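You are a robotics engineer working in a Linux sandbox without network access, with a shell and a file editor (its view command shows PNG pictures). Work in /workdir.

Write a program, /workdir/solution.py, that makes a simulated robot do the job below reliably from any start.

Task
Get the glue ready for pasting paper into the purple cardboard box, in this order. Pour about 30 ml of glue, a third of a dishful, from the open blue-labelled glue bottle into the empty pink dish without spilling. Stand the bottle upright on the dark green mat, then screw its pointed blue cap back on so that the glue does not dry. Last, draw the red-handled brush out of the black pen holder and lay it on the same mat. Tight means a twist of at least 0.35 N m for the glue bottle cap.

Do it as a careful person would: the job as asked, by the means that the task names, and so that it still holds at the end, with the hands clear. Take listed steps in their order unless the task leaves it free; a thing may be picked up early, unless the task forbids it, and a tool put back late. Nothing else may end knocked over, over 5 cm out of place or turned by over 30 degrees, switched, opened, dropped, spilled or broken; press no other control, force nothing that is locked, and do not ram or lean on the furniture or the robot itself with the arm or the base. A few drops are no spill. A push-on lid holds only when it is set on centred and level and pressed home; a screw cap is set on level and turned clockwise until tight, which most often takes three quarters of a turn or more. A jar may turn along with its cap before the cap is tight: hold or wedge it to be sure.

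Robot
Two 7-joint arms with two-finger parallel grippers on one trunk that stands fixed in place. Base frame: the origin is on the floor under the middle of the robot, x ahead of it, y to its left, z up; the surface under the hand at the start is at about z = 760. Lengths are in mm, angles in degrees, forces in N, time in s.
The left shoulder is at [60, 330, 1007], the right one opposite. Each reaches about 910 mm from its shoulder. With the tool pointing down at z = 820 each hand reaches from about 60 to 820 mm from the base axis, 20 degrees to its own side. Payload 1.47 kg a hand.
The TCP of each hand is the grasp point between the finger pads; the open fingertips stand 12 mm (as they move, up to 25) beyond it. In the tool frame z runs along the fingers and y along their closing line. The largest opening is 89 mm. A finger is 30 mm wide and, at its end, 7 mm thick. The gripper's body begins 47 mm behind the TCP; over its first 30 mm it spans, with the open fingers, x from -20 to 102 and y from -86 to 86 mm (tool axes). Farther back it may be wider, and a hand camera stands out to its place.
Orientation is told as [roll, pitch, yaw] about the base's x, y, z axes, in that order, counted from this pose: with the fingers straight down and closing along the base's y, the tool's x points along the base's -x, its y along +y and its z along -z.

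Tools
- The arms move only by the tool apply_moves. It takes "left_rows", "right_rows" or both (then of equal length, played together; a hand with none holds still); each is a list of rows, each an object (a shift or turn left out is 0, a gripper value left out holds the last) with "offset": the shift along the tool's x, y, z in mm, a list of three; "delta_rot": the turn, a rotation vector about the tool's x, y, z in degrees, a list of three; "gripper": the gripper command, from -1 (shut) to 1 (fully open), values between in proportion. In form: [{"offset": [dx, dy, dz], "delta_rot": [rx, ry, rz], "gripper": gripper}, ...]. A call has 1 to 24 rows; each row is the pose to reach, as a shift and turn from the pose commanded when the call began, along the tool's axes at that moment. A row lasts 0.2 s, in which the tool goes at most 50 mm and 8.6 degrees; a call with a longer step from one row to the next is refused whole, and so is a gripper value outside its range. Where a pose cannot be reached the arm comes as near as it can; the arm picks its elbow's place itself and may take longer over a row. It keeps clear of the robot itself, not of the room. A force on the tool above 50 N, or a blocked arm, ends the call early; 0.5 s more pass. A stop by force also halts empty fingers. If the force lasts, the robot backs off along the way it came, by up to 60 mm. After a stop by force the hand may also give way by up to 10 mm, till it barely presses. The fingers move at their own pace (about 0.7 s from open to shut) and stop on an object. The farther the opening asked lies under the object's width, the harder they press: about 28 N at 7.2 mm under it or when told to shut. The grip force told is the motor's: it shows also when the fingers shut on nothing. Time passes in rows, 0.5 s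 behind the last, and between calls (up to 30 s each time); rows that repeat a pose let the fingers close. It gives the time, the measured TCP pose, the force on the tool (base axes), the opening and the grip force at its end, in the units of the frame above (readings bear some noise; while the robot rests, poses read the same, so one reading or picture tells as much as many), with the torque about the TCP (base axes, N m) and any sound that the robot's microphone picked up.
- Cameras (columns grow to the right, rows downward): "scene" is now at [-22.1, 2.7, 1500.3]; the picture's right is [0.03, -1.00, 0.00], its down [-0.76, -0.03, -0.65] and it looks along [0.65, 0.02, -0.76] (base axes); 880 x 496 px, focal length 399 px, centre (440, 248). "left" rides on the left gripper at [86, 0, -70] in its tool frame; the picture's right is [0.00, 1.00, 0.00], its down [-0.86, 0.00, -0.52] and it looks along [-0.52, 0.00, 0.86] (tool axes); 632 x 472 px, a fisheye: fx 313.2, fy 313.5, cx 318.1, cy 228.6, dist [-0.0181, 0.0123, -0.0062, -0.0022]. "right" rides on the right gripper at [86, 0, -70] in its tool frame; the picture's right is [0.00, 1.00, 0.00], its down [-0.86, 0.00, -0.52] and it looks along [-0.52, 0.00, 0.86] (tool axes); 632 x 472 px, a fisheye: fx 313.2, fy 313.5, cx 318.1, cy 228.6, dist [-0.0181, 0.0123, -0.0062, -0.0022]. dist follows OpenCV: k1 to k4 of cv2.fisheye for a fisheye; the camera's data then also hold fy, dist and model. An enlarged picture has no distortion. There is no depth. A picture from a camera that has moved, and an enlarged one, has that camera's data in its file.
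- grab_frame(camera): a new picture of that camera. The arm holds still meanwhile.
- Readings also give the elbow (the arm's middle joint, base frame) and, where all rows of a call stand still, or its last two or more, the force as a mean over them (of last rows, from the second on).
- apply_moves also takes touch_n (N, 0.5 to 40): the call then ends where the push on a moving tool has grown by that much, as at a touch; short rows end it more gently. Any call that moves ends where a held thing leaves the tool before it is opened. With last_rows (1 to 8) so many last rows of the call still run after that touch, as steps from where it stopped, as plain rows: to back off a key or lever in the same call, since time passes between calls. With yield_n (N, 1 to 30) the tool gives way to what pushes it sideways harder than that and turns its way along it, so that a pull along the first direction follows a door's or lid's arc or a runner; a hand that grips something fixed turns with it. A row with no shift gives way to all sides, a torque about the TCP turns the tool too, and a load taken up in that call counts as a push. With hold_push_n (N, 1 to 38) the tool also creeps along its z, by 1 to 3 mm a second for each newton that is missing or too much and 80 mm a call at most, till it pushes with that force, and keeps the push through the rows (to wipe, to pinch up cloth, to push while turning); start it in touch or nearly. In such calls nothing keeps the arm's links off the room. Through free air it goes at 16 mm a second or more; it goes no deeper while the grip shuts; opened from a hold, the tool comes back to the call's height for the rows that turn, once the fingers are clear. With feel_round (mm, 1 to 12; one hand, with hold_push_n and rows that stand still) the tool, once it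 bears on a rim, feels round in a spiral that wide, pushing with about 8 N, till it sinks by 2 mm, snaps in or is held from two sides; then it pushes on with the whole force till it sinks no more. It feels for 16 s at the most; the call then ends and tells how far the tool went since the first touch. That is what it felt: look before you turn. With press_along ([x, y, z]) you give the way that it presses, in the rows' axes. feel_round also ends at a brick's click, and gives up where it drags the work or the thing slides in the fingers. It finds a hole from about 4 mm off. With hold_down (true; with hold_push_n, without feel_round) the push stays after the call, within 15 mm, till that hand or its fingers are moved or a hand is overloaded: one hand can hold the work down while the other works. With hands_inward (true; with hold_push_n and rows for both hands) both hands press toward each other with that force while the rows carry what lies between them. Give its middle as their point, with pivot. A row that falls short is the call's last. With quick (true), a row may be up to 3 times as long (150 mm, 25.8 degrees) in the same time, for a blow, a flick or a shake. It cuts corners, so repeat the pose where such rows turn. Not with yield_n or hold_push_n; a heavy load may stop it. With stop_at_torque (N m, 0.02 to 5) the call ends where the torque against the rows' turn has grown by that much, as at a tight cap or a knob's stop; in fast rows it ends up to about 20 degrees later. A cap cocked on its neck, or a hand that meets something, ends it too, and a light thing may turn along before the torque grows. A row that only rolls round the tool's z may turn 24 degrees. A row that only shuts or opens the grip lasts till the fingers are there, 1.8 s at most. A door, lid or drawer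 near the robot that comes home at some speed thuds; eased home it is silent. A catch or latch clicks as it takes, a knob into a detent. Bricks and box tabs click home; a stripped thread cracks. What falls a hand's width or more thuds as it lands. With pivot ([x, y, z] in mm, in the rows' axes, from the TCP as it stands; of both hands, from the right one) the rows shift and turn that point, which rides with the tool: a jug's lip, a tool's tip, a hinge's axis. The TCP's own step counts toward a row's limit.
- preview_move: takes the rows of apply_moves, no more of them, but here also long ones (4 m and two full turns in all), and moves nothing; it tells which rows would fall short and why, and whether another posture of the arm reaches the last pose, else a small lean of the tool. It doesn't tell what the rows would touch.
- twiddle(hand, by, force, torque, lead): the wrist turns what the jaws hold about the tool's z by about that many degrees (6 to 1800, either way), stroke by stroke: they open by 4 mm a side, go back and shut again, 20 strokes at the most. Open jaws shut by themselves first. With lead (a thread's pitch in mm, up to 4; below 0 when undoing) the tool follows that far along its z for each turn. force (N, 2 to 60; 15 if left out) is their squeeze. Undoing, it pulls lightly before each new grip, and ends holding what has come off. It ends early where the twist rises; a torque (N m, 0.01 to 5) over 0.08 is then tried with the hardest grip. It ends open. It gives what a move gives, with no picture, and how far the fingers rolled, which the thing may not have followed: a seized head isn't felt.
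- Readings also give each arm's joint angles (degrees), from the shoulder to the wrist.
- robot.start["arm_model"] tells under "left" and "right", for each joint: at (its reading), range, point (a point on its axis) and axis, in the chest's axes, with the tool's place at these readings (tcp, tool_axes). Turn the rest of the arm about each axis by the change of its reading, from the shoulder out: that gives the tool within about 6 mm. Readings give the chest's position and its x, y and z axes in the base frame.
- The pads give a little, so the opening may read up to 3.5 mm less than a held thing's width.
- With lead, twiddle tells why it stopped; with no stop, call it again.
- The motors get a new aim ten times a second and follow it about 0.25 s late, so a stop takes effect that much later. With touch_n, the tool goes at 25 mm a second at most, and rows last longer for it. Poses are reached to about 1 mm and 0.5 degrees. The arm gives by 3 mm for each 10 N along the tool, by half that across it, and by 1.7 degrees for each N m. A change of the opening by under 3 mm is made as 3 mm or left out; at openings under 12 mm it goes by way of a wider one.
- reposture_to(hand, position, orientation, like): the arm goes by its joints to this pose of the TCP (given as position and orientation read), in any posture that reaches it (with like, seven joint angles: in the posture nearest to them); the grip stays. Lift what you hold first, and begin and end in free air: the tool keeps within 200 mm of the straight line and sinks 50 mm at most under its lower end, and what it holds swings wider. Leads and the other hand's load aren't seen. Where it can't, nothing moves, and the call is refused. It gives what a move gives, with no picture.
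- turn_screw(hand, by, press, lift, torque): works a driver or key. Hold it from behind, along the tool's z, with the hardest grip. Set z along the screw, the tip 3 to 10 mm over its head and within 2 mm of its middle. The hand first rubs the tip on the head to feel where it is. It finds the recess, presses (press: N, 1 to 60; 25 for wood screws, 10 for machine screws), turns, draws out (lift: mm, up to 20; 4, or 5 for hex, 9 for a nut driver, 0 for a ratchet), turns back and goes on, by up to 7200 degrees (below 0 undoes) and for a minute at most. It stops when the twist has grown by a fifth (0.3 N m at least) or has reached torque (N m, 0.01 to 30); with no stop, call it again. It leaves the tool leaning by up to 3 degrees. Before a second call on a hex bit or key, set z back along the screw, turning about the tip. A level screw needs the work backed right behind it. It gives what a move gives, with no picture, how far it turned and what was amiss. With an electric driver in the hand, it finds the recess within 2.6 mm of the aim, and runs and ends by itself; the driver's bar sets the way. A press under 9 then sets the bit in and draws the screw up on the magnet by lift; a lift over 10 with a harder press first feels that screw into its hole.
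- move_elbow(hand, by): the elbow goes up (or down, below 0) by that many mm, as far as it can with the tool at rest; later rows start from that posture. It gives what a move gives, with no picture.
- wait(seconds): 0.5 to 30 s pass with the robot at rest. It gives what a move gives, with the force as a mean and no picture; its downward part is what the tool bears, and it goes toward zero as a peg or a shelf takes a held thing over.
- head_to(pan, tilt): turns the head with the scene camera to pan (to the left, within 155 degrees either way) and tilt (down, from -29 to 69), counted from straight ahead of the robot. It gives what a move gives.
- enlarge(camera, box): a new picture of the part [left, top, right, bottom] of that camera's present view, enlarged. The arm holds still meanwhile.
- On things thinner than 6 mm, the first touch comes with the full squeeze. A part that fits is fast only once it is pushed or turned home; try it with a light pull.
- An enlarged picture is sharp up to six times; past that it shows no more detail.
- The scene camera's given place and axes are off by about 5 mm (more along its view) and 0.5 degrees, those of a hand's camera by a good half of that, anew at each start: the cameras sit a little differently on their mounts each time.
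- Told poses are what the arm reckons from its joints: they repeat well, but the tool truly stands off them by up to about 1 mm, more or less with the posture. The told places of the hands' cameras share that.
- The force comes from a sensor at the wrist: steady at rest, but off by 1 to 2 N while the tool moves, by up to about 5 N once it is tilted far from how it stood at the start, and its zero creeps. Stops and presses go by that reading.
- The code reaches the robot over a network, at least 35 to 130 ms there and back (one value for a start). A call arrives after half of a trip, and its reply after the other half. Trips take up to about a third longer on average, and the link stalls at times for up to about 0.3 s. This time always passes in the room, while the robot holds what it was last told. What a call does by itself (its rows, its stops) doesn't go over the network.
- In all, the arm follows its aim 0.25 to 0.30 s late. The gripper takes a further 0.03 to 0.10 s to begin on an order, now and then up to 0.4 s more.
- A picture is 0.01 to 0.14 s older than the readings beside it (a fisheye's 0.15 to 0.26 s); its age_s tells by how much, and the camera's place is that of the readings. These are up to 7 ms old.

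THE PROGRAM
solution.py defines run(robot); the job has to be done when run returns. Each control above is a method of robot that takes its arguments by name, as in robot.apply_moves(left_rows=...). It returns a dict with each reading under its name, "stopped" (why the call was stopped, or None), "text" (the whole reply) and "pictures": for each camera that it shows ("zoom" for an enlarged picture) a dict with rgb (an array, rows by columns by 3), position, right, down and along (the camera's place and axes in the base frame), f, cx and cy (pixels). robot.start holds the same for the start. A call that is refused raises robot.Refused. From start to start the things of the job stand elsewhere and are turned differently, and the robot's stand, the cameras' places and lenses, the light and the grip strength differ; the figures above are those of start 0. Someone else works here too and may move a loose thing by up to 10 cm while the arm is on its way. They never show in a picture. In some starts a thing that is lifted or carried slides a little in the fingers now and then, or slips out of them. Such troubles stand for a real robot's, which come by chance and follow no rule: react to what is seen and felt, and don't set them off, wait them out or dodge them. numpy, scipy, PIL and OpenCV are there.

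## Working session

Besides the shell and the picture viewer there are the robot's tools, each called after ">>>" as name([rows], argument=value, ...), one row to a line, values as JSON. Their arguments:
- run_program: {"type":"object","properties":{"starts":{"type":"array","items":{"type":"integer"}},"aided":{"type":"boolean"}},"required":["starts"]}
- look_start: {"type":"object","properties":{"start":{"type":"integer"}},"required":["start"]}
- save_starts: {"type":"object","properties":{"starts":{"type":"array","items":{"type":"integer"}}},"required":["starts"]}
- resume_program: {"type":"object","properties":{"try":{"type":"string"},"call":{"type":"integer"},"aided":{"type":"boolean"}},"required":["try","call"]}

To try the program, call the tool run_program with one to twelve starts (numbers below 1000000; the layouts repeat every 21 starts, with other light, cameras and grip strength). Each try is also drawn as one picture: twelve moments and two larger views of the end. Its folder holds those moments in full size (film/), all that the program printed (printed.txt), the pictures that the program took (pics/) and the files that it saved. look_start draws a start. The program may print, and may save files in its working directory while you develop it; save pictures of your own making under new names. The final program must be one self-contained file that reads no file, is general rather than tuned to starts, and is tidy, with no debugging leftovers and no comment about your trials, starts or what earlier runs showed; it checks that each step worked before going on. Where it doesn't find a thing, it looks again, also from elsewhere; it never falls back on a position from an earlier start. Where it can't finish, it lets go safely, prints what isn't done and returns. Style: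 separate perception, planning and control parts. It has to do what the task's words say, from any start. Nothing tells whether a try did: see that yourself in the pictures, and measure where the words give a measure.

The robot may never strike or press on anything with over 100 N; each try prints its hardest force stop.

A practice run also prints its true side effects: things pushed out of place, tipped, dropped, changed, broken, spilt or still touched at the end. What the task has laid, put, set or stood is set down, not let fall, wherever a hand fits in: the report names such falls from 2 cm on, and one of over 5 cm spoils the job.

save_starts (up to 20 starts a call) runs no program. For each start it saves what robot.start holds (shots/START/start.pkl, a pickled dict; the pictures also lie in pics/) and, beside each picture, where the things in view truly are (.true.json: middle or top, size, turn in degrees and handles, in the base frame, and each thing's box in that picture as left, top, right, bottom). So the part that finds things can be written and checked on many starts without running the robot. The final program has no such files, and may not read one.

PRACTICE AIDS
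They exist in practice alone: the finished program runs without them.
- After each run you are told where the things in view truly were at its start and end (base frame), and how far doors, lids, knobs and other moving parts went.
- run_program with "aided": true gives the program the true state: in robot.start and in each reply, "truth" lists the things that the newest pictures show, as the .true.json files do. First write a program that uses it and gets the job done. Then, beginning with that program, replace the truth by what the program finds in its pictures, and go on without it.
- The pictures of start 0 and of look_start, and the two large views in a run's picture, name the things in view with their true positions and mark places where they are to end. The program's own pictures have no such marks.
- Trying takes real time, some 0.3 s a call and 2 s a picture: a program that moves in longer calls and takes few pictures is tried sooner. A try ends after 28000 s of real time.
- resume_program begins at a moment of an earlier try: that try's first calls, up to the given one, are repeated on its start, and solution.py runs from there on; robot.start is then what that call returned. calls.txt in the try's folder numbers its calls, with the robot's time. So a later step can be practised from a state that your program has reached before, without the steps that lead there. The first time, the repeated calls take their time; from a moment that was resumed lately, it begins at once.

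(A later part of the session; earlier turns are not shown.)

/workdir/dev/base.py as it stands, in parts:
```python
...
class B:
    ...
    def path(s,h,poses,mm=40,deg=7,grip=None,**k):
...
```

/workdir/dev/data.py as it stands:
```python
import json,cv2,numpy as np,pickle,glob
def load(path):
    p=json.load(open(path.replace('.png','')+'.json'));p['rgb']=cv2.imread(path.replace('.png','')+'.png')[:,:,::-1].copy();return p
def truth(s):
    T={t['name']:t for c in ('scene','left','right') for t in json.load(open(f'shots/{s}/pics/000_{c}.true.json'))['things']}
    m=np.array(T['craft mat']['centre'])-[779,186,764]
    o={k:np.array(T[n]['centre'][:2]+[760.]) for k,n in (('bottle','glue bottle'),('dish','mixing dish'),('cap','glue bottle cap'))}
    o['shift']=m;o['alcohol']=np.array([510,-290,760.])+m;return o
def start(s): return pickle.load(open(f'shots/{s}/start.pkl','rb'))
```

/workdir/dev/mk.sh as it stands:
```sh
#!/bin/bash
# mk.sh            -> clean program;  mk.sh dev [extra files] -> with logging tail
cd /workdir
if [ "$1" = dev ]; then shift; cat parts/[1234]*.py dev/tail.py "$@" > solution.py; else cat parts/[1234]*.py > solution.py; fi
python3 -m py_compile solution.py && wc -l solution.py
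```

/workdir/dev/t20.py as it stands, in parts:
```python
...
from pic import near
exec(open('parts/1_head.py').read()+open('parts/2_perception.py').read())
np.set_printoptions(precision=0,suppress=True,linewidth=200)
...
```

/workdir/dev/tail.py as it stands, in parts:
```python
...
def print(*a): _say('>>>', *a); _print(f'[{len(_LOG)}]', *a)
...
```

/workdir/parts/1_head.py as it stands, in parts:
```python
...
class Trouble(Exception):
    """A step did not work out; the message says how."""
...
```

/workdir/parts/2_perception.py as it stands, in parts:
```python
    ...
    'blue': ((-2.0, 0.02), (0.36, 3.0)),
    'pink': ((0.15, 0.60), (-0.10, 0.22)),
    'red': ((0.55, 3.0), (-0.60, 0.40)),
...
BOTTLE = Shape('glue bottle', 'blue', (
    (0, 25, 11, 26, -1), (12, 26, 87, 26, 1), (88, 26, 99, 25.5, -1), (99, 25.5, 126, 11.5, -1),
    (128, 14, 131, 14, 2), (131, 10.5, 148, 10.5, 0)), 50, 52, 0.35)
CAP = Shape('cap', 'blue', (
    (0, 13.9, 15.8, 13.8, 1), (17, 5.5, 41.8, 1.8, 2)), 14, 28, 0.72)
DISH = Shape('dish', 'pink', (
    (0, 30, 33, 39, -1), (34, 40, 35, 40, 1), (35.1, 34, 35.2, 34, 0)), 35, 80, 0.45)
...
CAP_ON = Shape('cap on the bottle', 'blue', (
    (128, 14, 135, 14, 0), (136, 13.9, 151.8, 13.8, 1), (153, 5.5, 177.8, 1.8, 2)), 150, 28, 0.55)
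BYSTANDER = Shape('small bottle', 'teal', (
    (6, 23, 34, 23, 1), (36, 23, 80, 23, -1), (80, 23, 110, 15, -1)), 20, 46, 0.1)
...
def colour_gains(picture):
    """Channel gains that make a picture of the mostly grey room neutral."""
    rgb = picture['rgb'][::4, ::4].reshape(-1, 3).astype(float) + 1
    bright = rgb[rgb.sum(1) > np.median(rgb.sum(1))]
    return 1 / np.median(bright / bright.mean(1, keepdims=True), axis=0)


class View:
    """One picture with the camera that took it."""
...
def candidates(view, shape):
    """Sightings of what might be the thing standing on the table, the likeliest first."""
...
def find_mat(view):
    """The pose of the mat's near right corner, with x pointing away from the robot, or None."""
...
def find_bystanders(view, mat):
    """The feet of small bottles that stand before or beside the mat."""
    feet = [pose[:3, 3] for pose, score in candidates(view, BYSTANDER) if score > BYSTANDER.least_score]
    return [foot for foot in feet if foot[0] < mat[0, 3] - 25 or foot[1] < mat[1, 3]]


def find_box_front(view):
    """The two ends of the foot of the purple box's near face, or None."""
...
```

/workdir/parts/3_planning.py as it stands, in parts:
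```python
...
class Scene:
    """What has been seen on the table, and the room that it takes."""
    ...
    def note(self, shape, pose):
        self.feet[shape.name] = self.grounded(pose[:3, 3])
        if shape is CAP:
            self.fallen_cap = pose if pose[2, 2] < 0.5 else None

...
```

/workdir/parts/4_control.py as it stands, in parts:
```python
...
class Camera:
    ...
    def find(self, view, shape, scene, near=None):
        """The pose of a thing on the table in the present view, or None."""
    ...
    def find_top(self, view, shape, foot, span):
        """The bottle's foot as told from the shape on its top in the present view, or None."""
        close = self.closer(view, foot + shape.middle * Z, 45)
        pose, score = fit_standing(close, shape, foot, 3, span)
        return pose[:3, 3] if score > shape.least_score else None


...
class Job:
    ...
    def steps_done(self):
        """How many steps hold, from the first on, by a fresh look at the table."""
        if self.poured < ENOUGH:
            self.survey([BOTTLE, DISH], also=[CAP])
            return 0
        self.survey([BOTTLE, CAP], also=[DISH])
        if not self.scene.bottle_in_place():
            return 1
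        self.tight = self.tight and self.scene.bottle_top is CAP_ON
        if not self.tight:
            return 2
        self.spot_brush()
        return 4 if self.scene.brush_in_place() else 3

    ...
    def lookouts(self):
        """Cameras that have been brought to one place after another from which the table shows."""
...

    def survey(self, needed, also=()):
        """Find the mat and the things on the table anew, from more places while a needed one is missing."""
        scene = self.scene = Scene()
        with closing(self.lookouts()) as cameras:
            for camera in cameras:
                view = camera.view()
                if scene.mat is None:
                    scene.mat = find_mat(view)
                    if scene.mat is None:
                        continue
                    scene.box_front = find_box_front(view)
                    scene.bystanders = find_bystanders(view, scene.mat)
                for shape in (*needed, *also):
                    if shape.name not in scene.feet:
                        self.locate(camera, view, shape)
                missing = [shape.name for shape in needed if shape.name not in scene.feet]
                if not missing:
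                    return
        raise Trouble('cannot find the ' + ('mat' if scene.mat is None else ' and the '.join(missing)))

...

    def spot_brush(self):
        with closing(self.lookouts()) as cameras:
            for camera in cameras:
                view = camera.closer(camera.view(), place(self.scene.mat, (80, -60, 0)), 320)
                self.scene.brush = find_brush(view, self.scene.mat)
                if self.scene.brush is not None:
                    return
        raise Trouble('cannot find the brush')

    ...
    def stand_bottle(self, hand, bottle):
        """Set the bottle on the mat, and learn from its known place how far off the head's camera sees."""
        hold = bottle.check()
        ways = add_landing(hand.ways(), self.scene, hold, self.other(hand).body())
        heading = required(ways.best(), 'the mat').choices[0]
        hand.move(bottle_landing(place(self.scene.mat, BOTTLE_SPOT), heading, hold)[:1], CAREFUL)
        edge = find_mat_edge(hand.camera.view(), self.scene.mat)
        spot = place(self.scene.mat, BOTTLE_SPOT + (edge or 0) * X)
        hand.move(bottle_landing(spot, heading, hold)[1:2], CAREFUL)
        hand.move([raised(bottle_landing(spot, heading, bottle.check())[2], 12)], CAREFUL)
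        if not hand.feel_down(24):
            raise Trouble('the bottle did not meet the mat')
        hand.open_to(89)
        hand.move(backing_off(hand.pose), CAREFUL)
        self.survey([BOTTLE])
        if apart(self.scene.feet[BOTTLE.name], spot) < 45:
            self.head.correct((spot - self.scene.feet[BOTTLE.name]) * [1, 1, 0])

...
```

View /workdir/view/a.png

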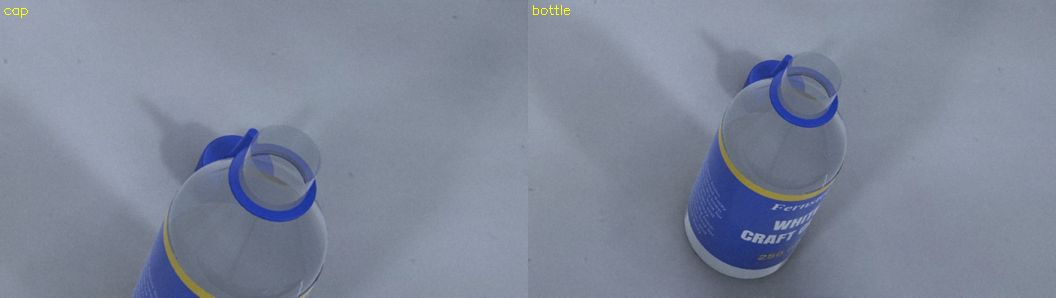

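```bash
cd /workdir; python3 - <<'E'
def sub(s,a,b):
    assert s.count(a)==1,(s.count(a),a)
    return s.replace(a,b)
def between(s,a,b,new):
    i=s.index(a);j=s.index(b,i) if b else len(s)
    return s[:i]+new+s[j:]
p='parts/2_perception.py';s=open(p).read()
s=sub(s,"'pink': ((0.15,","'pink': ((0.13,")
s=sub(s,"150, 28, 0.55)","150, 28, 0.7)")
open(p,'w').write(s)
p='parts/4_control.py';s=open(p).read()
s=between(s,'    def survey','    def spot_brush','''    def survey(self, *needed):
        """Find the mat and the things on the table anew, from more places while one is missing."""
        scene = self.scene = Scene()
        with closing(self.lookouts()) as cameras:
            for camera in cameras:
                view = camera.view()
                if scene.mat is None:
                    scene.mat = find_mat(view)
                    if scene.mat is None:
                        continue
                    scene.box_front = find_box_front(view)
                    scene.bystanders = find_bystanders(view, scene.mat)
                if all([shape.name in scene.feet or self.locate(camera, view, shape) for shape in (BOTTLE, DISH, CAP)]):
                    return
        missing = ['mat'] if scene.mat is None else [shape.name for shape in needed if shape.name not in scene.feet]
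        if missing:
            raise Trouble('cannot find the ' + ' and the '.join(missing))

    def locate(self, camera, view, shape):
        """Note where a thing is; false if the view does not show it."""
        scene = self.scene
        if shape is CAP and self.cap_spot is not None and BOTTLE.name in scene.feet:
            if camera.find_top(view, CAP_ON, scene.feet[BOTTLE.name], 4) is not None:
                scene.feet[CAP.name], scene.bottle_top = scene.feet[BOTTLE.name], CAP_ON
                return True
        pose = camera.find(view, shape, scene)
        if pose is not None:
            scene.note(shape, pose)
        return pose is not None

''')
s=sub(s,"self.survey([BOTTLE, DISH], also=[CAP])","self.survey(BOTTLE, DISH)")
s=sub(s,"self.survey([BOTTLE, CAP], also=[DISH])","self.survey(BOTTLE, CAP)")
s=sub(s,"self.survey([BOTTLE])","self.survey(BOTTLE)")
open(p,'w').write(s)
E
python3 - <<'E'
import sys,time;sys.path.insert(0,'dev')
from data import *
exec(''.join(open(f).read() for f in sorted(glob.glob('parts/[123]*.py'))))
cases=[(s,f'ov/{s}/scene',f'ov/{s}/scene') for s in range(21)]
for r in glob.glob('runs/017_*'):
    cases.append((int(r.split('start')[1]),sorted(glob.glob(r+'/pics/*_scene.png'))[-1],r+'/pics/000_scene'))
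for s,f,f0 in cases:
    v=View(load(f),colour_gains(load(f0)));m=find_mat(v)
    print(s,*[f'{(c.pose[:2,3]-m[:2,3]).round().astype(int)}{c.score:.2f}' for c in candidates(v,BYSTANDER) if c.score>.05])
E
```

```text
0 [ 222 -522]0.72 [-113 -257]0.40 [111 319]0.36 [  13 -467]0.20
1 [ 218 -527]0.71 [-119 -262]0.34 [106 302]0.29
2 [115 314]0.44 [-115 -256]0.43
3 [111 320]0.52 [-122 -253]0.39
4 [ 226 -519]0.70 [-111 -259]0.43 [102 302]0.35 [102 302]0.34
5 [ 228 -530]0.71 [-113 -261]0.36 [105 307]0.35
6 [106 316]0.40 [-108 -257]0.38
7 [ 216 -512]0.71 [101 300]0.35 [-112 -258]0.34
8 [ 220 -518]0.71 [-114 -256]0.34 [109 311]0.32
9 [ 224 -522]0.72 [-107 -256]0.41 [107 312]0.35 [  14 -461]0.20 [  15 -460]0.20
10 [ 216 -529]0.70 [112 336]0.33 [-118 -259]0.24
11 [ 210 -513]0.72 [-113 -252]0.39 [111 313]0.36 [   7 -457]0.18
12 [-111 -262]0.40 [107 323]0.35
13 [ 221 -516]0.72 [106 316]0.44 [-106 -256]0.41
14 [-116 -259]0.37 [112 313]0.33 [   9 -472]0.16
15 [ 216 -525]0.71 [110 313]0.46 [-115 -257]0.36 [  14 -463]0.19
16 [ 229 -519]0.72 [105 310]0.46 [-113 -257]0.40 [  16 -467]0.20
17 [ 220 -522]0.72 [-116 -260]0.40 [107 305]0.38 [  14 -469]0.24
18 [112 324]0.55 [-119 -255]0.38
19 [ 190 -455]0.64 [-119 -250]0.41 [116 326]0.38
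20 [-112 -254]0.43 [112 307]0.40 [   2 -469]0.21
7 [ 222 -512]0.72 [-110 -255]0.34 [106 310]0.31 [269 188]0.16 [ 66 146]0.06
3 [112 325]0.48 [-121 -254]0.38 [263 166]0.14 [ 82 200]0.05
5 [ 226 -529]0.71 [107 332]0.34 [-114 -260]0.34 [279 179]0.17
```

```bash
cd /workdir; dev/mk.sh dev; cat > dev/sum.py <<'E'
import sys,re,glob
for r in sorted(glob.glob(f'runs/{sys.argv[1]}_start*'),key=lambda r:int(r.split('start')[1])):
    L=open(r+'/dev.txt').read().split('\n');o=r[5:]
    for l in L:
        if m:=re.search(r'weight (\S+)',l): o+=f' W{m[1]}'
        if m:=re.search(r'glue_in_dish (\S+)',l):
            if float(m[1]): o+=f' {float(m[1]):.0f}'
        if m:=re.search(r'_tilt -> (\S+)',l): o+=f' |{m[1]}'
        if m:=re.search(r'merit (\S+)',l): o+=f' m{m[1]}'
        if m:=re.search(r'correct (\[.*\])',l): o+=' c'+re.sub(r'\s+',',',m[1])
        if 'sank and' in l: o+=' FR'
        if m:=re.search(r'seat_cap (\S+)',l): o+=' seat'+m[1][0]
        if m:=re.search(r'tighten .*, (\S+)\] \(\[',l): o+=' T'+m[1]
        if m:=re.search(r'find (\w+) (.*) None',l): o+=f' NO({m[1][0]},{m[2]})'
        if m:=re.search(r'(\[\d+\]) >>> (.*)',l): o+=f' <{m[1]}{m[2][:60]}>'
    print(o)
E
python3 dev/sum.py 017 | cut -c1-400
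```

```text
1750 solution.py
017_start3 m0.45 W1.70 m0.56 |84.0 7 |87.0 16 |90.0 31 m0.79 c[-10.,3.8,-0.,] m0.59 m0.48 seatT T0.53 m0.44 <[227]Trouble: no clear way to handle the brush> <[239]Trouble: no clear way to handle the brush> <[251]Trouble: no clear way to handle the brush> <[263]Trouble: no clear way to handle the brush> <[275]Trouble: no clear way to handle the brush> <[287]Trouble: no clear way to handle the brush
017_start5 m0.45 W1.50 m0.60 |84.5 12 |87.5 20 |89.9 28 m0.80 c[-9.6,-2.7,-0.,] NO(s,dish) m0.38 m0.57 seatT T0.58 m0.32 <[227]All steps are done.>
017_start7 m0.45 W1.50 m0.58 |84.5 4 |87.5 20 |90.0 27 |90.7 37 m0.81 c[25.5,6.4,0.,] m0.47 <[129]Trouble: stopped in row 8 (left hand): the held thing left t> m0.74 m0.47 m0.54 FR seatT T0.59 m0.29 <[301]All steps are done.>
```

>>> run_program(starts=[54,55,56,57,58,59,60,61,62,63,64,65], aided=true)

```text
start 54: the program ran to its end; ended at 350 s after 235 calls; force stops 0; side effects: none; picture: runs/018_start54/film.png
truly, at the start (base frame, mm): glue bottle middle [526.0, 16.0, 834.0], turned -123.0 degrees; mixing dish middle [369.0, 24.0, 777.0], turned 144.0 degrees; craft mat middle [829.0, 87.0, 764.0], turned -90.0 degrees; glue brush middle [866.0, -306.0, 851.0], turned 0.0 degrees; glue bottle cap middle [430.0, -230.0, 781.0], turned -90.0 degrees; stirring stick middle [540.0, 160.0, 761.0], turned -93.0 degrees; bow middle [539.0, -212.0, 765.0], turned -95.0 degrees; alcohol bottle cap middle [560.0, -390.0, 863.0], turned -100.0 degrees; burnisher middle [605.0, 153.0, 764.0], turned -86.0 degrees; alcohol bottle middle [560.0, -390.0, 814.0], turned -100.0 degrees; lime paint cap middle [654.0, -277.0, 806.0], turned 140.0 degrees; white paint cap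 middle [682.0, -279.0, 824.0], turned 130.0 degrees; foam strip middle [664.0, 137.0, 761.0], turned 84.0 degrees; pen middle [609.0, -314.0, 763.0], turned 164.0 degrees
truly, at the end (base frame, mm): glue bottle middle [718.0, 15.0, 839.0], turned -76.0 degrees; mixing dish middle [369.0, 24.0, 777.0], turned 144.0 degrees; craft mat middle [829.0, 87.0, 764.0], turned -90.0 degrees; glue brush middle [783.0, -30.0, 773.0], turned 35.0 degrees; cardboard scrap middle [320.0, -550.0, 762.0], turned -65.0 degrees; alcohol bottle cap middle [560.0, -390.0, 863.0], turned -100.0 degrees; alcohol bottle middle [560.0, -390.0, 814.0], turned -100.0 degrees
truly, parts that move: glue gun trigger turns from 0 (shut) to 24 (open) degrees: -0 at the start, -0 to -0 on the way, -0 at the end
[235] All steps are done.

start 55: the program ran to its end; ended at 327 s after 227 calls; force stops 0; side effects: none; picture: runs/018_start55/film.png
truly, at the start (base frame, mm): glue bottle middle [587.0, 4.0, 834.0], turned 155.0 degrees; mixing dish middle [327.0, -116.0, 777.0], turned -169.0 degrees; craft mat middle [829.0, 136.0, 764.0], turned -90.0 degrees; glue brush middle [866.0, -257.0, 851.0], turned 0.0 degrees; alcohol bottle cap middle [560.0, -340.0, 863.0], turned -100.0 degrees; glue bottle cap middle [430.0, -180.0, 781.0], turned -90.0 degrees; stirring stick middle [540.0, 210.0, 761.0], turned -93.0 degrees; alcohol bottle middle [560.0, -340.0, 814.0], turned -100.0 degrees; bow middle [539.0, -162.0, 765.0], turned -95.0 degrees; burnisher middle [605.0, 203.0, 764.0], turned -86.0 degrees; lime paint cap middle [654.0, -227.0, 806.0], turned 140.0 degrees; white paint cap middle [682.0, -229.0, 824.0], turned 130.0 degrees; pen middle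 [609.0, -264.0, 763.0], turned 164.0 degrees; paint bottle middle [654.0, -227.0, 784.0], turned 140.0 degrees; foam strip middle [664.0, 187.0, 761.0], turned 84.0 degrees; paint bottle middle [682.0, -229.0, 793.0], turned 130.0 degrees
truly, at the end (base frame, mm): glue bottle middle [718.0, 86.0, 839.0], turned -166.0 degrees; mixing dish middle [327.0, -116.0, 777.0], turned -169.0 degrees; craft mat middle [829.0, 136.0, 764.0], turned -90.0 degrees; glue brush middle [802.0, -15.0, 773.0], turned 15.0 degrees; cardboard scrap middle [320.0, -500.0, 762.0], turned -65.0 degrees; alcohol bottle cap middle [560.0, -340.0, 863.0], turned -100.0 degrees; alcohol bottle middle [560.0, -340.0, 814.0], turned -100.0 degrees
truly, parts that move: glue gun trigger turns from 0 (shut) to 24 (open) degrees: -0 at the start, -0 to -0 on the way, -0 at the end
[227] All steps are done.

start 56: the program ran to its end; ended at 325 s after 225 calls; force stops 0; side effects: none; picture: runs/018_start56/film.png
truly, at the start (base frame, mm): glue bottle middle [287.0, -83.0, 834.0], turned 6.0 degrees; mixing dish middle [321.0, 267.0, 777.0], turned 13.0 degrees; craft mat middle [779.0, 136.0, 764.0], turned -90.0 degrees; glue brush middle [816.0, -257.0, 851.0], turned 0.0 degrees; alcohol bottle cap middle [510.0, -340.0, 863.0], turned -100.0 degrees; stirring stick middle [490.0, 210.0, 761.0], turned -93.0 degrees; burnisher middle [555.0, 203.0, 764.0], turned -86.0 degrees; glue bottle cap middle [380.0, -180.0, 781.0], turned -90.0 degrees; alcohol bottle middle [510.0, -340.0, 814.0], turned -100.0 degrees; foam strip middle [614.0, 187.0, 761.0], turned 84.0 degrees; bow middle [489.0, -162.0, 765.0], turned -95.0 degrees; lime paint cap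 middle [604.0, -227.0, 806.0], turned 140.0 degrees; white paint cap middle [632.0, -229.0, 824.0], turned 130.0 degrees; pen middle [559.0, -264.0, 763.0], turned 164.0 degrees; paint bottle middle [604.0, -227.0, 784.0], turned 140.0 degrees; paint bottle middle [632.0, -229.0, 793.0], turned 130.0 degrees
truly, at the end (base frame, mm): glue bottle middle [668.0, 79.0, 839.0], turned 103.0 degrees; mixing dish middle [321.0, 267.0, 777.0], turned 13.0 degrees; craft mat middle [779.0, 136.0, 764.0], turned -90.0 degrees; glue brush middle [736.0, 20.0, 771.0], turned -54.0 degrees; alcohol bottle cap middle [510.0, -340.0, 863.0], turned -100.0 degrees; cardboard scrap middle [270.0, -500.0, 762.0], turned -65.0 degrees; alcohol bottle middle [510.0, -340.0, 814.0], turned -100.0 degrees; lid panel middle [544.0, 500.0, 762.0], turned -90.0 degrees
truly, parts that move: glue gun trigger turns from 0 (shut) to 24 (open) degrees: -0 at the start, -0 to -0 on the way, -0 at the end; hot glue stick slides from 0 (shut) to 49 (open) mm: 0 at the start, 0 to 0 on the way, 0 at the end
[225] All steps are done.

start 57: the program ran to its end; ended at 347 s after 228 calls; force stops 0; side effects: none; picture: runs/018_start57/film.png
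truly, at the start (base frame, mm): glue bottle middle [398.0, -35.0, 834.0], turned 103.0 degrees; mixing dish middle [358.0, 275.0, 777.0], turned 55.0 degrees; craft mat middle [779.0, 136.0, 764.0], turned -90.0 degrees; glue brush middle [816.0, -257.0, 851.0], turned 0.0 degrees; alcohol bottle cap middle [510.0, -340.0, 863.0], turned -100.0 degrees; glue bottle cap middle [380.0, -180.0, 781.0], turned -90.0 degrees; bow middle [489.0, -162.0, 765.0], turned -95.0 degrees; lime paint cap middle [604.0, -227.0, 806.0], turned 140.0 degrees; alcohol bottle middle [510.0, -340.0, 814.0], turned -100.0 degrees; white paint cap middle [632.0, -229.0, 824.0], turned 130.0 degrees; paint bottle middle [604.0, -227.0, 784.0], turned 140.0 degrees; pen middle [559.0, -264.0, 763.0], turned 164.0 degrees; paint bottle middle [632.0, -229.0, 793.0], turned 130.0 degrees; cardboard offcut middle [649.0, -159.0, 761.0], turned -90.0 degrees; rolled paper middle [672.0, -160.0, 781.0], its own corners [[756.0, -118.0, 793.0], [755.0, -173.0, 790.0], [595.0, -213.0, 787.0], [601.0, -174.0, 801.0]], 26% lying open; stirring stick middle [490.0, 210.0, 761.0], turned -93.0 degrees
truly, at the end (base frame, mm): glue bottle middle [663.0, 91.0, 839.0], turned 177.0 degrees; mixing dish middle [358.0, 275.0, 777.0], turned 55.0 degrees; craft mat middle [779.0, 136.0, 764.0], turned -90.0 degrees; glue brush middle [732.0, 26.0, 771.0], turned -53.0 degrees; alcohol bottle cap middle [510.0, -340.0, 863.0], turned -100.0 degrees; cardboard scrap middle [270.0, -500.0, 762.0], turned -65.0 degrees; alcohol bottle middle [510.0, -340.0, 814.0], turned -100.0 degrees; lid panel middle [544.0, 500.0, 762.0], turned -90.0 degrees
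truly, parts that move: glue gun trigger turns from 0 (shut) to 24 (open) degrees: -0 at the start, -0 to -0 on the way, -0 at the end
[228] All steps are done.

start 58: the program ran to its end; ended at 347 s after 235 calls; force stops 0; side effects: none; picture: runs/018_start58/film.png
truly, at the start (base frame, mm): glue bottle middle [410.0, 9.0, 834.0], turned 8.0 degrees; mixing dish middle [370.0, 146.0, 777.0], turned -109.0 degrees; craft mat middle [829.0, 187.0, 764.0], turned -90.0 degrees; glue brush middle [866.0, -206.0, 851.0], turned 0.0 degrees; alcohol bottle cap middle [560.0, -290.0, 863.0], turned -100.0 degrees; glue bottle cap middle [430.0, -130.0, 781.0], turned -90.0 degrees; alcohol bottle middle [560.0, -290.0, 814.0], turned -100.0 degrees; bow middle [539.0, -112.0, 765.0], turned -95.0 degrees; stirring stick middle [540.0, 260.0, 761.0], turned -93.0 degrees; lime paint cap middle [654.0, -177.0, 806.0], turned 140.0 degrees; pen middle [609.0, -214.0, 763.0], turned 164.0 degrees; burnisher middle [605.0, 253.0, 764.0], turned -86.0 degrees; white paint cap middle [682.0, -179.0, 824.0], turned 130.0 degrees; paint bottle middle [654.0, -177.0, 784.0], turned 140.0 degrees; cardboard scrap middle [320.0, -450.0, 762.0], turned -65.0 degrees
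truly, at the end (base frame, mm): glue bottle middle [717.0, 120.0, 839.0], turned 4.0 degrees; mixing dish middle [370.0, 146.0, 777.0], turned -109.0 degrees; craft mat middle [829.0, 187.0, 764.0], turned -90.0 degrees; glue brush middle [795.0, 72.0, 773.0], turned 34.0 degrees; cardboard scrap middle [320.0, -450.0, 762.0], turned -65.0 degrees; alcohol bottle cap middle [560.0, -290.0, 863.0], turned -100.0 degrees
truly, parts that move: glue gun trigger turns from 0 (shut) to 24 (open) degrees: -0 at the start, -0 to -0 on the way, -0 at the end; hot glue stick slides from 0 (shut) to 49 (open) mm: 0 at the start, 0 to 0 on the way, 0 at the end
[235] All steps are done.

start 59: the program ran to its end; ended at 329 s after 232 calls; force stops 0; side effects: none; picture: runs/018_start59/film.png
truly, at the start (base frame, mm): glue bottle middle [311.0, -28.0, 834.0], turned 86.0 degrees; mixing dish middle [422.0, 147.0, 777.0], turned 43.0 degrees; craft mat middle [779.0, 186.0, 764.0], turned -90.0 degrees; glue brush middle [816.0, -207.0, 851.0], turned 0.0 degrees; alcohol bottle cap middle [510.0, -290.0, 863.0], turned -100.0 degrees; glue bottle cap middle [380.0, -130.0, 781.0], turned -90.0 degrees; stirring stick middle [490.0, 260.0, 761.0], turned -93.0 degrees; alcohol bottle middle [510.0, -290.0, 814.0], turned -100.0 degrees; burnisher middle [555.0, 253.0, 764.0], turned -86.0 degrees; bow middle [489.0, -112.0, 765.0], turned -95.0 degrees; lime paint cap middle [604.0, -177.0, 806.0], turned 140.0 degrees; foam strip middle [614.0, 237.0, 761.0], turned 84.0 degrees; white paint cap middle [632.0, -179.0, 824.0], turned 130.0 degrees; pen middle [559.0, -214.0, 763.0], turned 164.0 degrees; paint bottle middle [604.0, -177.0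, 784.0], turned 140.0 degrees
truly, at the end (base frame, mm): glue bottle middle [667.0, 116.0, 839.0], turned -172.0 degrees; mixing dish middle [422.0, 147.0, 777.0], turned 43.0 degrees; craft mat middle [779.0, 186.0, 764.0], turned -90.0 degrees; glue brush middle [730.0, 73.0, 771.0], turned -54.0 degrees; cardboard scrap middle [270.0, -450.0, 762.0], turned -65.0 degrees; alcohol bottle cap middle [510.0, -290.0, 863.0], turned -100.0 degrees; alcohol bottle middle [510.0, -290.0, 814.0], turned -100.0 degrees; lid panel middle [544.0, 550.0, 762.0], turned -90.0 degrees; glue gun cord middle [539.0, -612.0, 765.0]
truly, parts that move: glue gun trigger turns from 0 (shut) to 24 (open) degrees: -0 at the start, -0 to -0 on the way, -0 at the end
[232] All steps are done.

start 60: the program ran to its end; ended at 360 s after 253 calls; force stops 0; side effects: none; picture: runs/018_start60/film.png
truly, at the start (base frame, mm): glue bottle middle [311.0, -204.0, 834.0], turned -67.0 degrees; mixing dish middle [411.0, 193.0, 777.0], turned -67.0 degrees; craft mat middle [779.0, 86.0, 764.0], turned -90.0 degrees; glue brush middle [816.0, -307.0, 851.0], turned 0.0 degrees; alcohol bottle cap middle [510.0, -390.0, 863.0], turned -100.0 degrees; glue bottle cap middle [380.0, -230.0, 781.0], turned -90.0 degrees; alcohol bottle middle [510.0, -390.0, 814.0], turned -100.0 degrees; bow middle [489.0, -212.0, 765.0], turned -95.0 degrees; lime paint cap middle [604.0, -277.0, 806.0], turned 140.0 degrees; white paint cap middle [632.0, -279.0, 824.0], turned 130.0 degrees; pen middle [559.0, -314.0, 763.0], turned 164.0 degrees; stirring stick middle [490.0, 160.0, 761.0], turned -93.0 degrees; paint bottle middle [604.0, -277.0, 784.0],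 turned 140.0 degrees; paint bottle middle [632.0, -279.0, 793.0], turned 130.0 degrees; burnisher middle [555.0, 153.0, 764.0], turned -86.0 degrees; cardboard offcut middle [649.0, -209.0, 761.0], turned -90.0 degrees
truly, at the end (base frame, mm): glue bottle middle [669.0, 45.0, 839.0], turned 8.0 degrees; mixing dish middle [411.0, 193.0, 777.0], turned -67.0 degrees; craft mat middle [779.0, 86.0, 764.0], turned -90.0 degrees; glue brush middle [736.0, -22.0, 771.0], turned -55.0 degrees; alcohol bottle cap middle [510.0, -390.0, 863.0], turned -100.0 degrees; cardboard scrap middle [270.0, -550.0, 762.0], turned -65.0 degrees; alcohol bottle middle [510.0, -390.0, 814.0], turned -100.0 degrees; lid panel middle [544.0, 450.0, 762.0], turned -90.0 degrees
truly, parts that move: glue gun trigger turns from 0 (shut) to 24 (open) degrees: -0 at the start, -0 to -0 on the way, -0 at the end
[253] All steps are done.

start 61: the program ran to its end; ended at 334 s after 226 calls; force stops 0; side effects: none; picture: runs/018_start61/film.png
truly, at the start (base frame, mm): glue bottle middle [411.0, -95.0, 834.0], turned -113.0 degrees; mixing dish middle [283.0, 154.0, 777.0], turned -179.0 degrees; craft mat middle [779.0, 136.0, 764.0], turned -90.0 degrees; glue brush middle [816.0, -257.0, 851.0], turned 0.0 degrees; alcohol bottle cap middle [510.0, -340.0, 863.0], turned -100.0 degrees; glue bottle cap middle [380.0, -180.0, 781.0], turned -90.0 degrees; alcohol bottle middle [510.0, -340.0, 814.0], turned -100.0 degrees; bow middle [489.0, -162.0, 765.0], turned -95.0 degrees; lime paint cap middle [604.0, -227.0, 806.0], turned 140.0 degrees; white paint cap middle [632.0, -229.0, 824.0], turned 130.0 degrees; pen middle [559.0, -264.0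, 763.0], turned 164.0 degrees; paint bottle middle [604.0, -227.0, 784.0], turned 140.0 degrees; paint bottle middle [632.0, -229.0, 793.0], turned 130.0 degrees; cardboard offcut middle [649.0, -159.0, 761.0], turned -90.0 degrees; plastic palette middle [652.0, -277.0, 761.0], turned -90.0 degrees; stirring stick middle [490.0, 210.0, 761.0], turned -93.0 degrees
truly, at the end (base frame, mm): glue bottle middle [669.0, 75.0, 839.0], turned -38.0 degrees; mixing dish middle [283.0, 154.0, 777.0], turned -179.0 degrees; craft mat middle [779.0, 136.0, 764.0], turned -90.0 degrees; glue brush middle [744.0, 25.0, 771.0], turned -53.0 degrees; alcohol bottle cap middle [510.0, -340.0, 863.0], turned -100.0 degrees; cardboard scrap middle [270.0, -500.0, 762.0], turned -65.0 degrees; alcohol bottle middle [510.0, -340.0, 814.0], turned -100.0 degrees; lid panel middle [544.0, 500.0, 762.0], turned -90.0 degrees
truly, parts that move: glue gun trigger turns from 0 (shut) to 24 (open) degrees: -0 at the start, -0 to -0 on the way, -0 at the end
[226] All steps are done.

start 62: the program ran to its end; ended at 338 s after 226 calls; force stops 0; side effects: none; picture: runs/018_start62/film.png
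truly, at the start (base frame, mm): glue bottle middle [433.0, 61.0, 834.0], turned 174.0 degrees; mixing dish middle [329.0, 22.0, 777.0], turned -59.0 degrees; craft mat middle [779.0, 136.0, 764.0], turned -90.0 degrees; glue brush middle [816.0, -257.0, 851.0], turned 0.0 degrees; alcohol bottle cap middle [510.0, -340.0, 863.0], turned -100.0 degrees; glue bottle cap middle [380.0, -180.0, 781.0], turned -90.0 degrees; alcohol bottle middle [510.0, -340.0, 814.0], turned -100.0 degrees; bow middle [489.0, -162.0, 765.0], turned -95.0 degrees; lime paint cap middle [604.0, -227.0, 806.0], turned 140.0 degrees; white paint cap middle [632.0, -229.0, 824.0], turned 130.0 degrees; pen middle [559.0, -264.0, 763.0], turned 164.0 degrees; paint bottle middle [604.0, -227.0, 784.0], turned 140.0 degrees; paint bottle middle [632.0, -229.0, 793.0], turned 130.0 degrees; stirring stick middle [490.0, 210.0, 761.0], turned -93.0 degrees; burnisher middle [555.0, 203.0, 764.0], turned -86.0 degrees; cardboard offcut middle [649.0, -159.0, 761.0], turned -90.0 degrees
truly, at the end (base frame, mm): glue bottle middle [668.0, 84.0, 839.0], turned 153.0 degrees; mixing dish middle [329.0, 22.0, 777.0], turned -59.0 degrees; craft mat middle [779.0, 136.0, 764.0], turned -90.0 degrees; glue brush middle [740.0, 27.0, 771.0], turned -54.0 degrees; alcohol bottle cap middle [510.0, -340.0, 863.0], turned -100.0 degrees; cardboard scrap middle [270.0, -500.0, 762.0], turned -65.0 degrees; alcohol bottle middle [510.0, -340.0, 814.0], turned -100.0 degrees; lid panel middle [544.0, 500.0, 762.0], turned -90.0 degrees
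truly, parts that move: glue gun trigger turns from 0 (shut) to 24 (open) degrees: -0 at the start, -0 to -0 on the way, -0 at the end; hot glue stick slides from 0 (shut) to 49 (open) mm: 0 at the start, 0 to 0 on the way, 0 at the end
[226] All steps are done.

start 63: the program ran to its end; ended at 329 s after 227 calls; force stops 0; side effects: none; picture: runs/018_start63/film.png
truly, at the start (base frame, mm): glue bottle middle [530.0, 39.0, 834.0], turned -81.0 degrees; mixing dish middle [304.0, 167.0, 777.0], turned -107.0 degrees; craft mat middle [779.0, 186.0, 764.0], turned -90.0 degrees; glue brush middle [816.0, -207.0, 851.0], turned 0.0 degrees; alcohol bottle cap middle [510.0, -290.0, 863.0], turned -100.0 degrees; alcohol bottle middle [510.0, -290.0, 814.0], turned -100.0 degrees; glue bottle cap middle [380.0, -130.0, 781.0], turned -90.0 degrees; bow middle [489.0, -112.0, 765.0], turned -95.0 degrees; lime paint cap middle [604.0, -177.0, 806.0], turned 140.0 degrees; stirring stick middle [490.0, 260.0, 761.0], turned -93.0 degrees; white paint cap middle [632.0, -179.0, 824.0], turned 130.0 degrees; pen middle [559.0, -214.0, 763.0], turned 164.0 degrees; paint bottle middle [604.0, -177.0, 784.0], turned 140.0 degrees; burnisher middle [555.0, 253.0, 764.0], turned -86.0 degrees; paint bottle middle [632.0, -179.0, 793.0], turned 130.0 degrees; foam strip middle [614.0, 237.0, 761.0], turned 84.0 degrees
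truly, at the end (base frame, mm): glue bottle middle [669.0, 124.0, 839.0], turned -38.0 degrees; mixing dish middle [304.0, 167.0, 777.0], turned -107.0 degrees; craft mat middle [779.0, 186.0, 764.0], turned -90.0 degrees; glue brush middle [731.0, 74.0, 771.0], turned -54.0 degrees; cardboard scrap middle [270.0, -450.0, 762.0], turned -65.0 degrees; alcohol bottle cap middle [510.0, -290.0, 863.0], turned -100.0 degrees; alcohol bottle middle [510.0, -290.0, 814.0], turned -100.0 degrees; lid panel middle [544.0, 550.0, 762.0], turned -90.0 degrees; glue gun cord middle [539.0, -612.0, 765.0]
truly, parts that move: glue gun trigger turns from 0 (shut) to 24 (open) degrees: -0 at the start, -0 to -0 on the way, -0 at the end; hot glue stick slides from 0 (shut) to 49 (open) mm: 0 at the start, 0 to 0 on the way, 0 at the end
[227] All steps are done.

start 64: the program ran to its end; ended at 330 s after 228 calls; force stops 0; side effects: none; picture: runs/018_start64/film.png
truly, at the start (base frame, mm): glue bottle middle [421.0, 162.0, 834.0], turned -20.0 degrees; mixing dish middle [369.0, 6.0, 777.0], turned -10.0 degrees; craft mat middle [779.0, 186.0, 764.0], turned -90.0 degrees; glue brush middle [816.0, -207.0, 851.0], turned 0.0 degrees; alcohol bottle cap middle [510.0, -290.0, 863.0], turned -100.0 degrees; glue bottle cap middle [380.0, -130.0, 781.0], turned -90.0 degrees; bow middle [489.0, -112.0, 765.0], turned -95.0 degrees; alcohol bottle middle [510.0, -290.0, 814.0], turned -100.0 degrees; lime paint cap middle [604.0, -177.0, 806.0], turned 140.0 degrees; white paint cap middle [632.0, -179.0, 824.0], turned 130.0 degrees; pen middle [559.0, -214.0, 763.0], turned 164.0 degrees; paint bottle middle [604.0, -177.0, 784.0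], turned 140.0 degrees; stirring stick middle [490.0, 260.0, 761.0], turned -93.0 degrees; paint bottle middle [632.0, -179.0, 793.0], turned 130.0 degrees; burnisher middle [555.0, 253.0, 764.0], turned -86.0 degrees; cardboard offcut middle [649.0, -109.0, 761.0], turned -90.0 degrees
truly, at the end (base frame, mm): glue bottle middle [669.0, 129.0, 839.0], turned -48.0 degrees; mixing dish middle [369.0, 6.0, 777.0], turned -10.0 degrees; craft mat middle [779.0, 186.0, 764.0], turned -90.0 degrees; glue brush middle [738.0, 80.0, 771.0], turned -52.0 degrees; cardboard scrap middle [270.0, -450.0, 762.0], turned -65.0 degrees; alcohol bottle cap middle [510.0, -290.0, 863.0], turned -100.0 degrees; alcohol bottle middle [510.0, -290.0, 814.0], turned -100.0 degrees; lid panel middle [544.0, 550.0, 762.0], turned -90.0 degrees; glue gun cord middle [539.0, -612.0, 765.0]
truly, parts that move: glue gun trigger turns from 0 (shut) to 24 (open) degrees: -0 at the start, -0 to -0 on the way, -0 at the end; hot glue stick slides from 0 (shut) to 49 (open) mm: 0 at the start, 0 to 0 on the way, 0 at the end
[228] All steps are done.

start 65: the program ran to its end; ended at 334 s after 227 calls; force stops 0; side effects: none; picture: runs/018_start65/film.png
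truly, at the start (base frame, mm): glue bottle middle [344.0, -155.0, 834.0], turned 75.0 degrees; mixing dish middle [240.0, 110.0, 777.0], turned 158.0 degrees; craft mat middle [779.0, 86.0, 764.0], turned -90.0 degrees; glue brush middle [816.0, -307.0, 851.0], turned 0.0 degrees; alcohol bottle cap middle [510.0, -390.0, 863.0], turned -100.0 degrees; glue bottle cap middle [380.0, -230.0, 781.0], turned -90.0 degrees; alcohol bottle middle [510.0, -390.0, 814.0], turned -100.0 degrees; bow middle [489.0, -212.0, 765.0], turned -95.0 degrees; lime paint cap middle [604.0, -277.0, 806.0], turned 140.0 degrees; stirring stick middle [490.0, 160.0, 761.0], turned -93.0 degrees; white paint cap middle [632.0, -279.0, 824.0], turned 130.0 degrees; pen middle [559.0, -314.0, 763.0], turned 164.0 degrees; paint bottle middle [604.0, -277.0, 784.0], turned 140.0 degrees; burnisher middle [555.0, 153.0, 764.0], turned -86.0 degrees; paint bottle middle [632.0, -279.0, 793.0], turned 130.0 degrees; foam strip middle [614.0, 137.0, 761.0], turned 84.0 degrees
truly, at the end (base frame, mm): glue bottle middle [671.0, 24.0, 839.0], turned 135.0 degrees; mixing dish middle [240.0, 110.0, 777.0], turned 158.0 degrees; craft mat middle [779.0, 86.0, 764.0], turned -90.0 degrees; glue brush middle [734.0, -29.0, 771.0], turned -53.0 degrees; alcohol bottle cap middle [510.0, -390.0, 863.0], turned -100.0 degrees; cardboard scrap middle [270.0, -550.0, 762.0], turned -65.0 degrees; alcohol bottle middle [510.0, -390.0, 814.0], turned -100.0 degrees; lid panel middle [544.0, 450.0, 762.0], turned -90.0 degrees
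truly, parts that move: glue gun trigger turns from 0 (shut) to 24 (open) degrees: -0 at the start, -0 to -0 on the way, -0 at the end
[227] All steps are done.
```

```bash
cd /workdir; python3 dev/sum.py 018 | cut -c1-300; cp -r parts parts_v2
```

```text
018_start54 m0.45 W1.90 m0.56 |82.6 1 |85.6 1 |88.6 16 |91.6 35 m0.78 c[,0.8,12.3,-0.,] m0.04 m0.51 seatT T0.53 m0.33 <[235]All steps are done.>
018_start55 m0.40 W1.40 m0.51 |84.5 6 |87.5 17 |90.5 34 m0.81 c[-2.6,-4.2,-0.,] m0.37 m0.57 seatT T0.51 m0.32 <[227]All steps are done.>
018_start56 m0.43 W1.70 m0.54 |84.0 5 |87.0 14 |90.0 31 m0.75 c[-0.8,-0.7,-0.,] m0.59 m0.55 seatT T0.48 m0.39 <[225]All steps are done.>
018_start57 m0.44 W1.60 m0.54 |84.5 6 |87.5 18 |90.5 36 m0.77 c[,-0.4,-10.,0.,] m0.59 m0.57 seatT T0.58 m0.38 <[228]All steps are done.>
018_start58 m0.44 W1.50 m0.59 |84.5 11 |87.5 23 |89.3 27 |90.0 32 m0.83 c[-5.5,10.5,0.,] m0.47 m0.55 seatT T0.51 m0.28 <[235]All steps are done.>
018_start59 m0.43 W1.80 m0.54 |83.3 6 |86.3 14 |89.3 30 m0.79 c[-4.4,12.1,-0.,] m0.59 m0.44 seatT T0.56 m0.39 <[232]All steps are done.>
018_start60 NO(s,cap) NO(s,cap) NO(s,cap) m0.40 W1.90 m0.51 |82.6 2 |85.6 14 |88.6 26 |89.5 30 m0.78 c[,-0.2,-12.7,-0.,] m0.59 m0.51 seatT T0.56 m0.44 <[253]All steps are done.>
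018_start61 m0.35 W1.80 m0.47 |83.3 2 |86.3 12 |89.3 29 m0.75 c[2.7,6.8,0.,] m0.59 m0.54 seatT T0.61 m0.37 <[226]All steps are done.>
018_start62 m0.46 W1.60 m0.60 |84.5 11 |87.5 22 |89.4 28 m0.70 c[-3.1,-3.3,0.,] m0.59 m0.55 seatT T0.5 m0.39 <[226]All steps are done.>
018_start63 m0.41 W1.50 m0.52 |84.5 7 |87.5 22 |89.4 29 m0.81 c[-1.7,2.5,-0.,] m0.59 m0.55 seatT T0.53 m0.38 <[227]All steps are done.>
018_start64 m0.42 W1.20 m0.61 |84.5 10 |87.5 19 |90.3 35 m0.83 c[10.2,3.4,0.,] m0.58 m0.55 seatT T0.54 m0.39 <[228]All steps are done.>
018_start65 m0.39 W1.40 m0.50 |84.5 10 |87.5 16 |90.5 34 m0.80 c[-11.3,6.3,-0.,] m0.53 m0.48 seatT T0.52 m0.42 <[227]All steps are done.>
```

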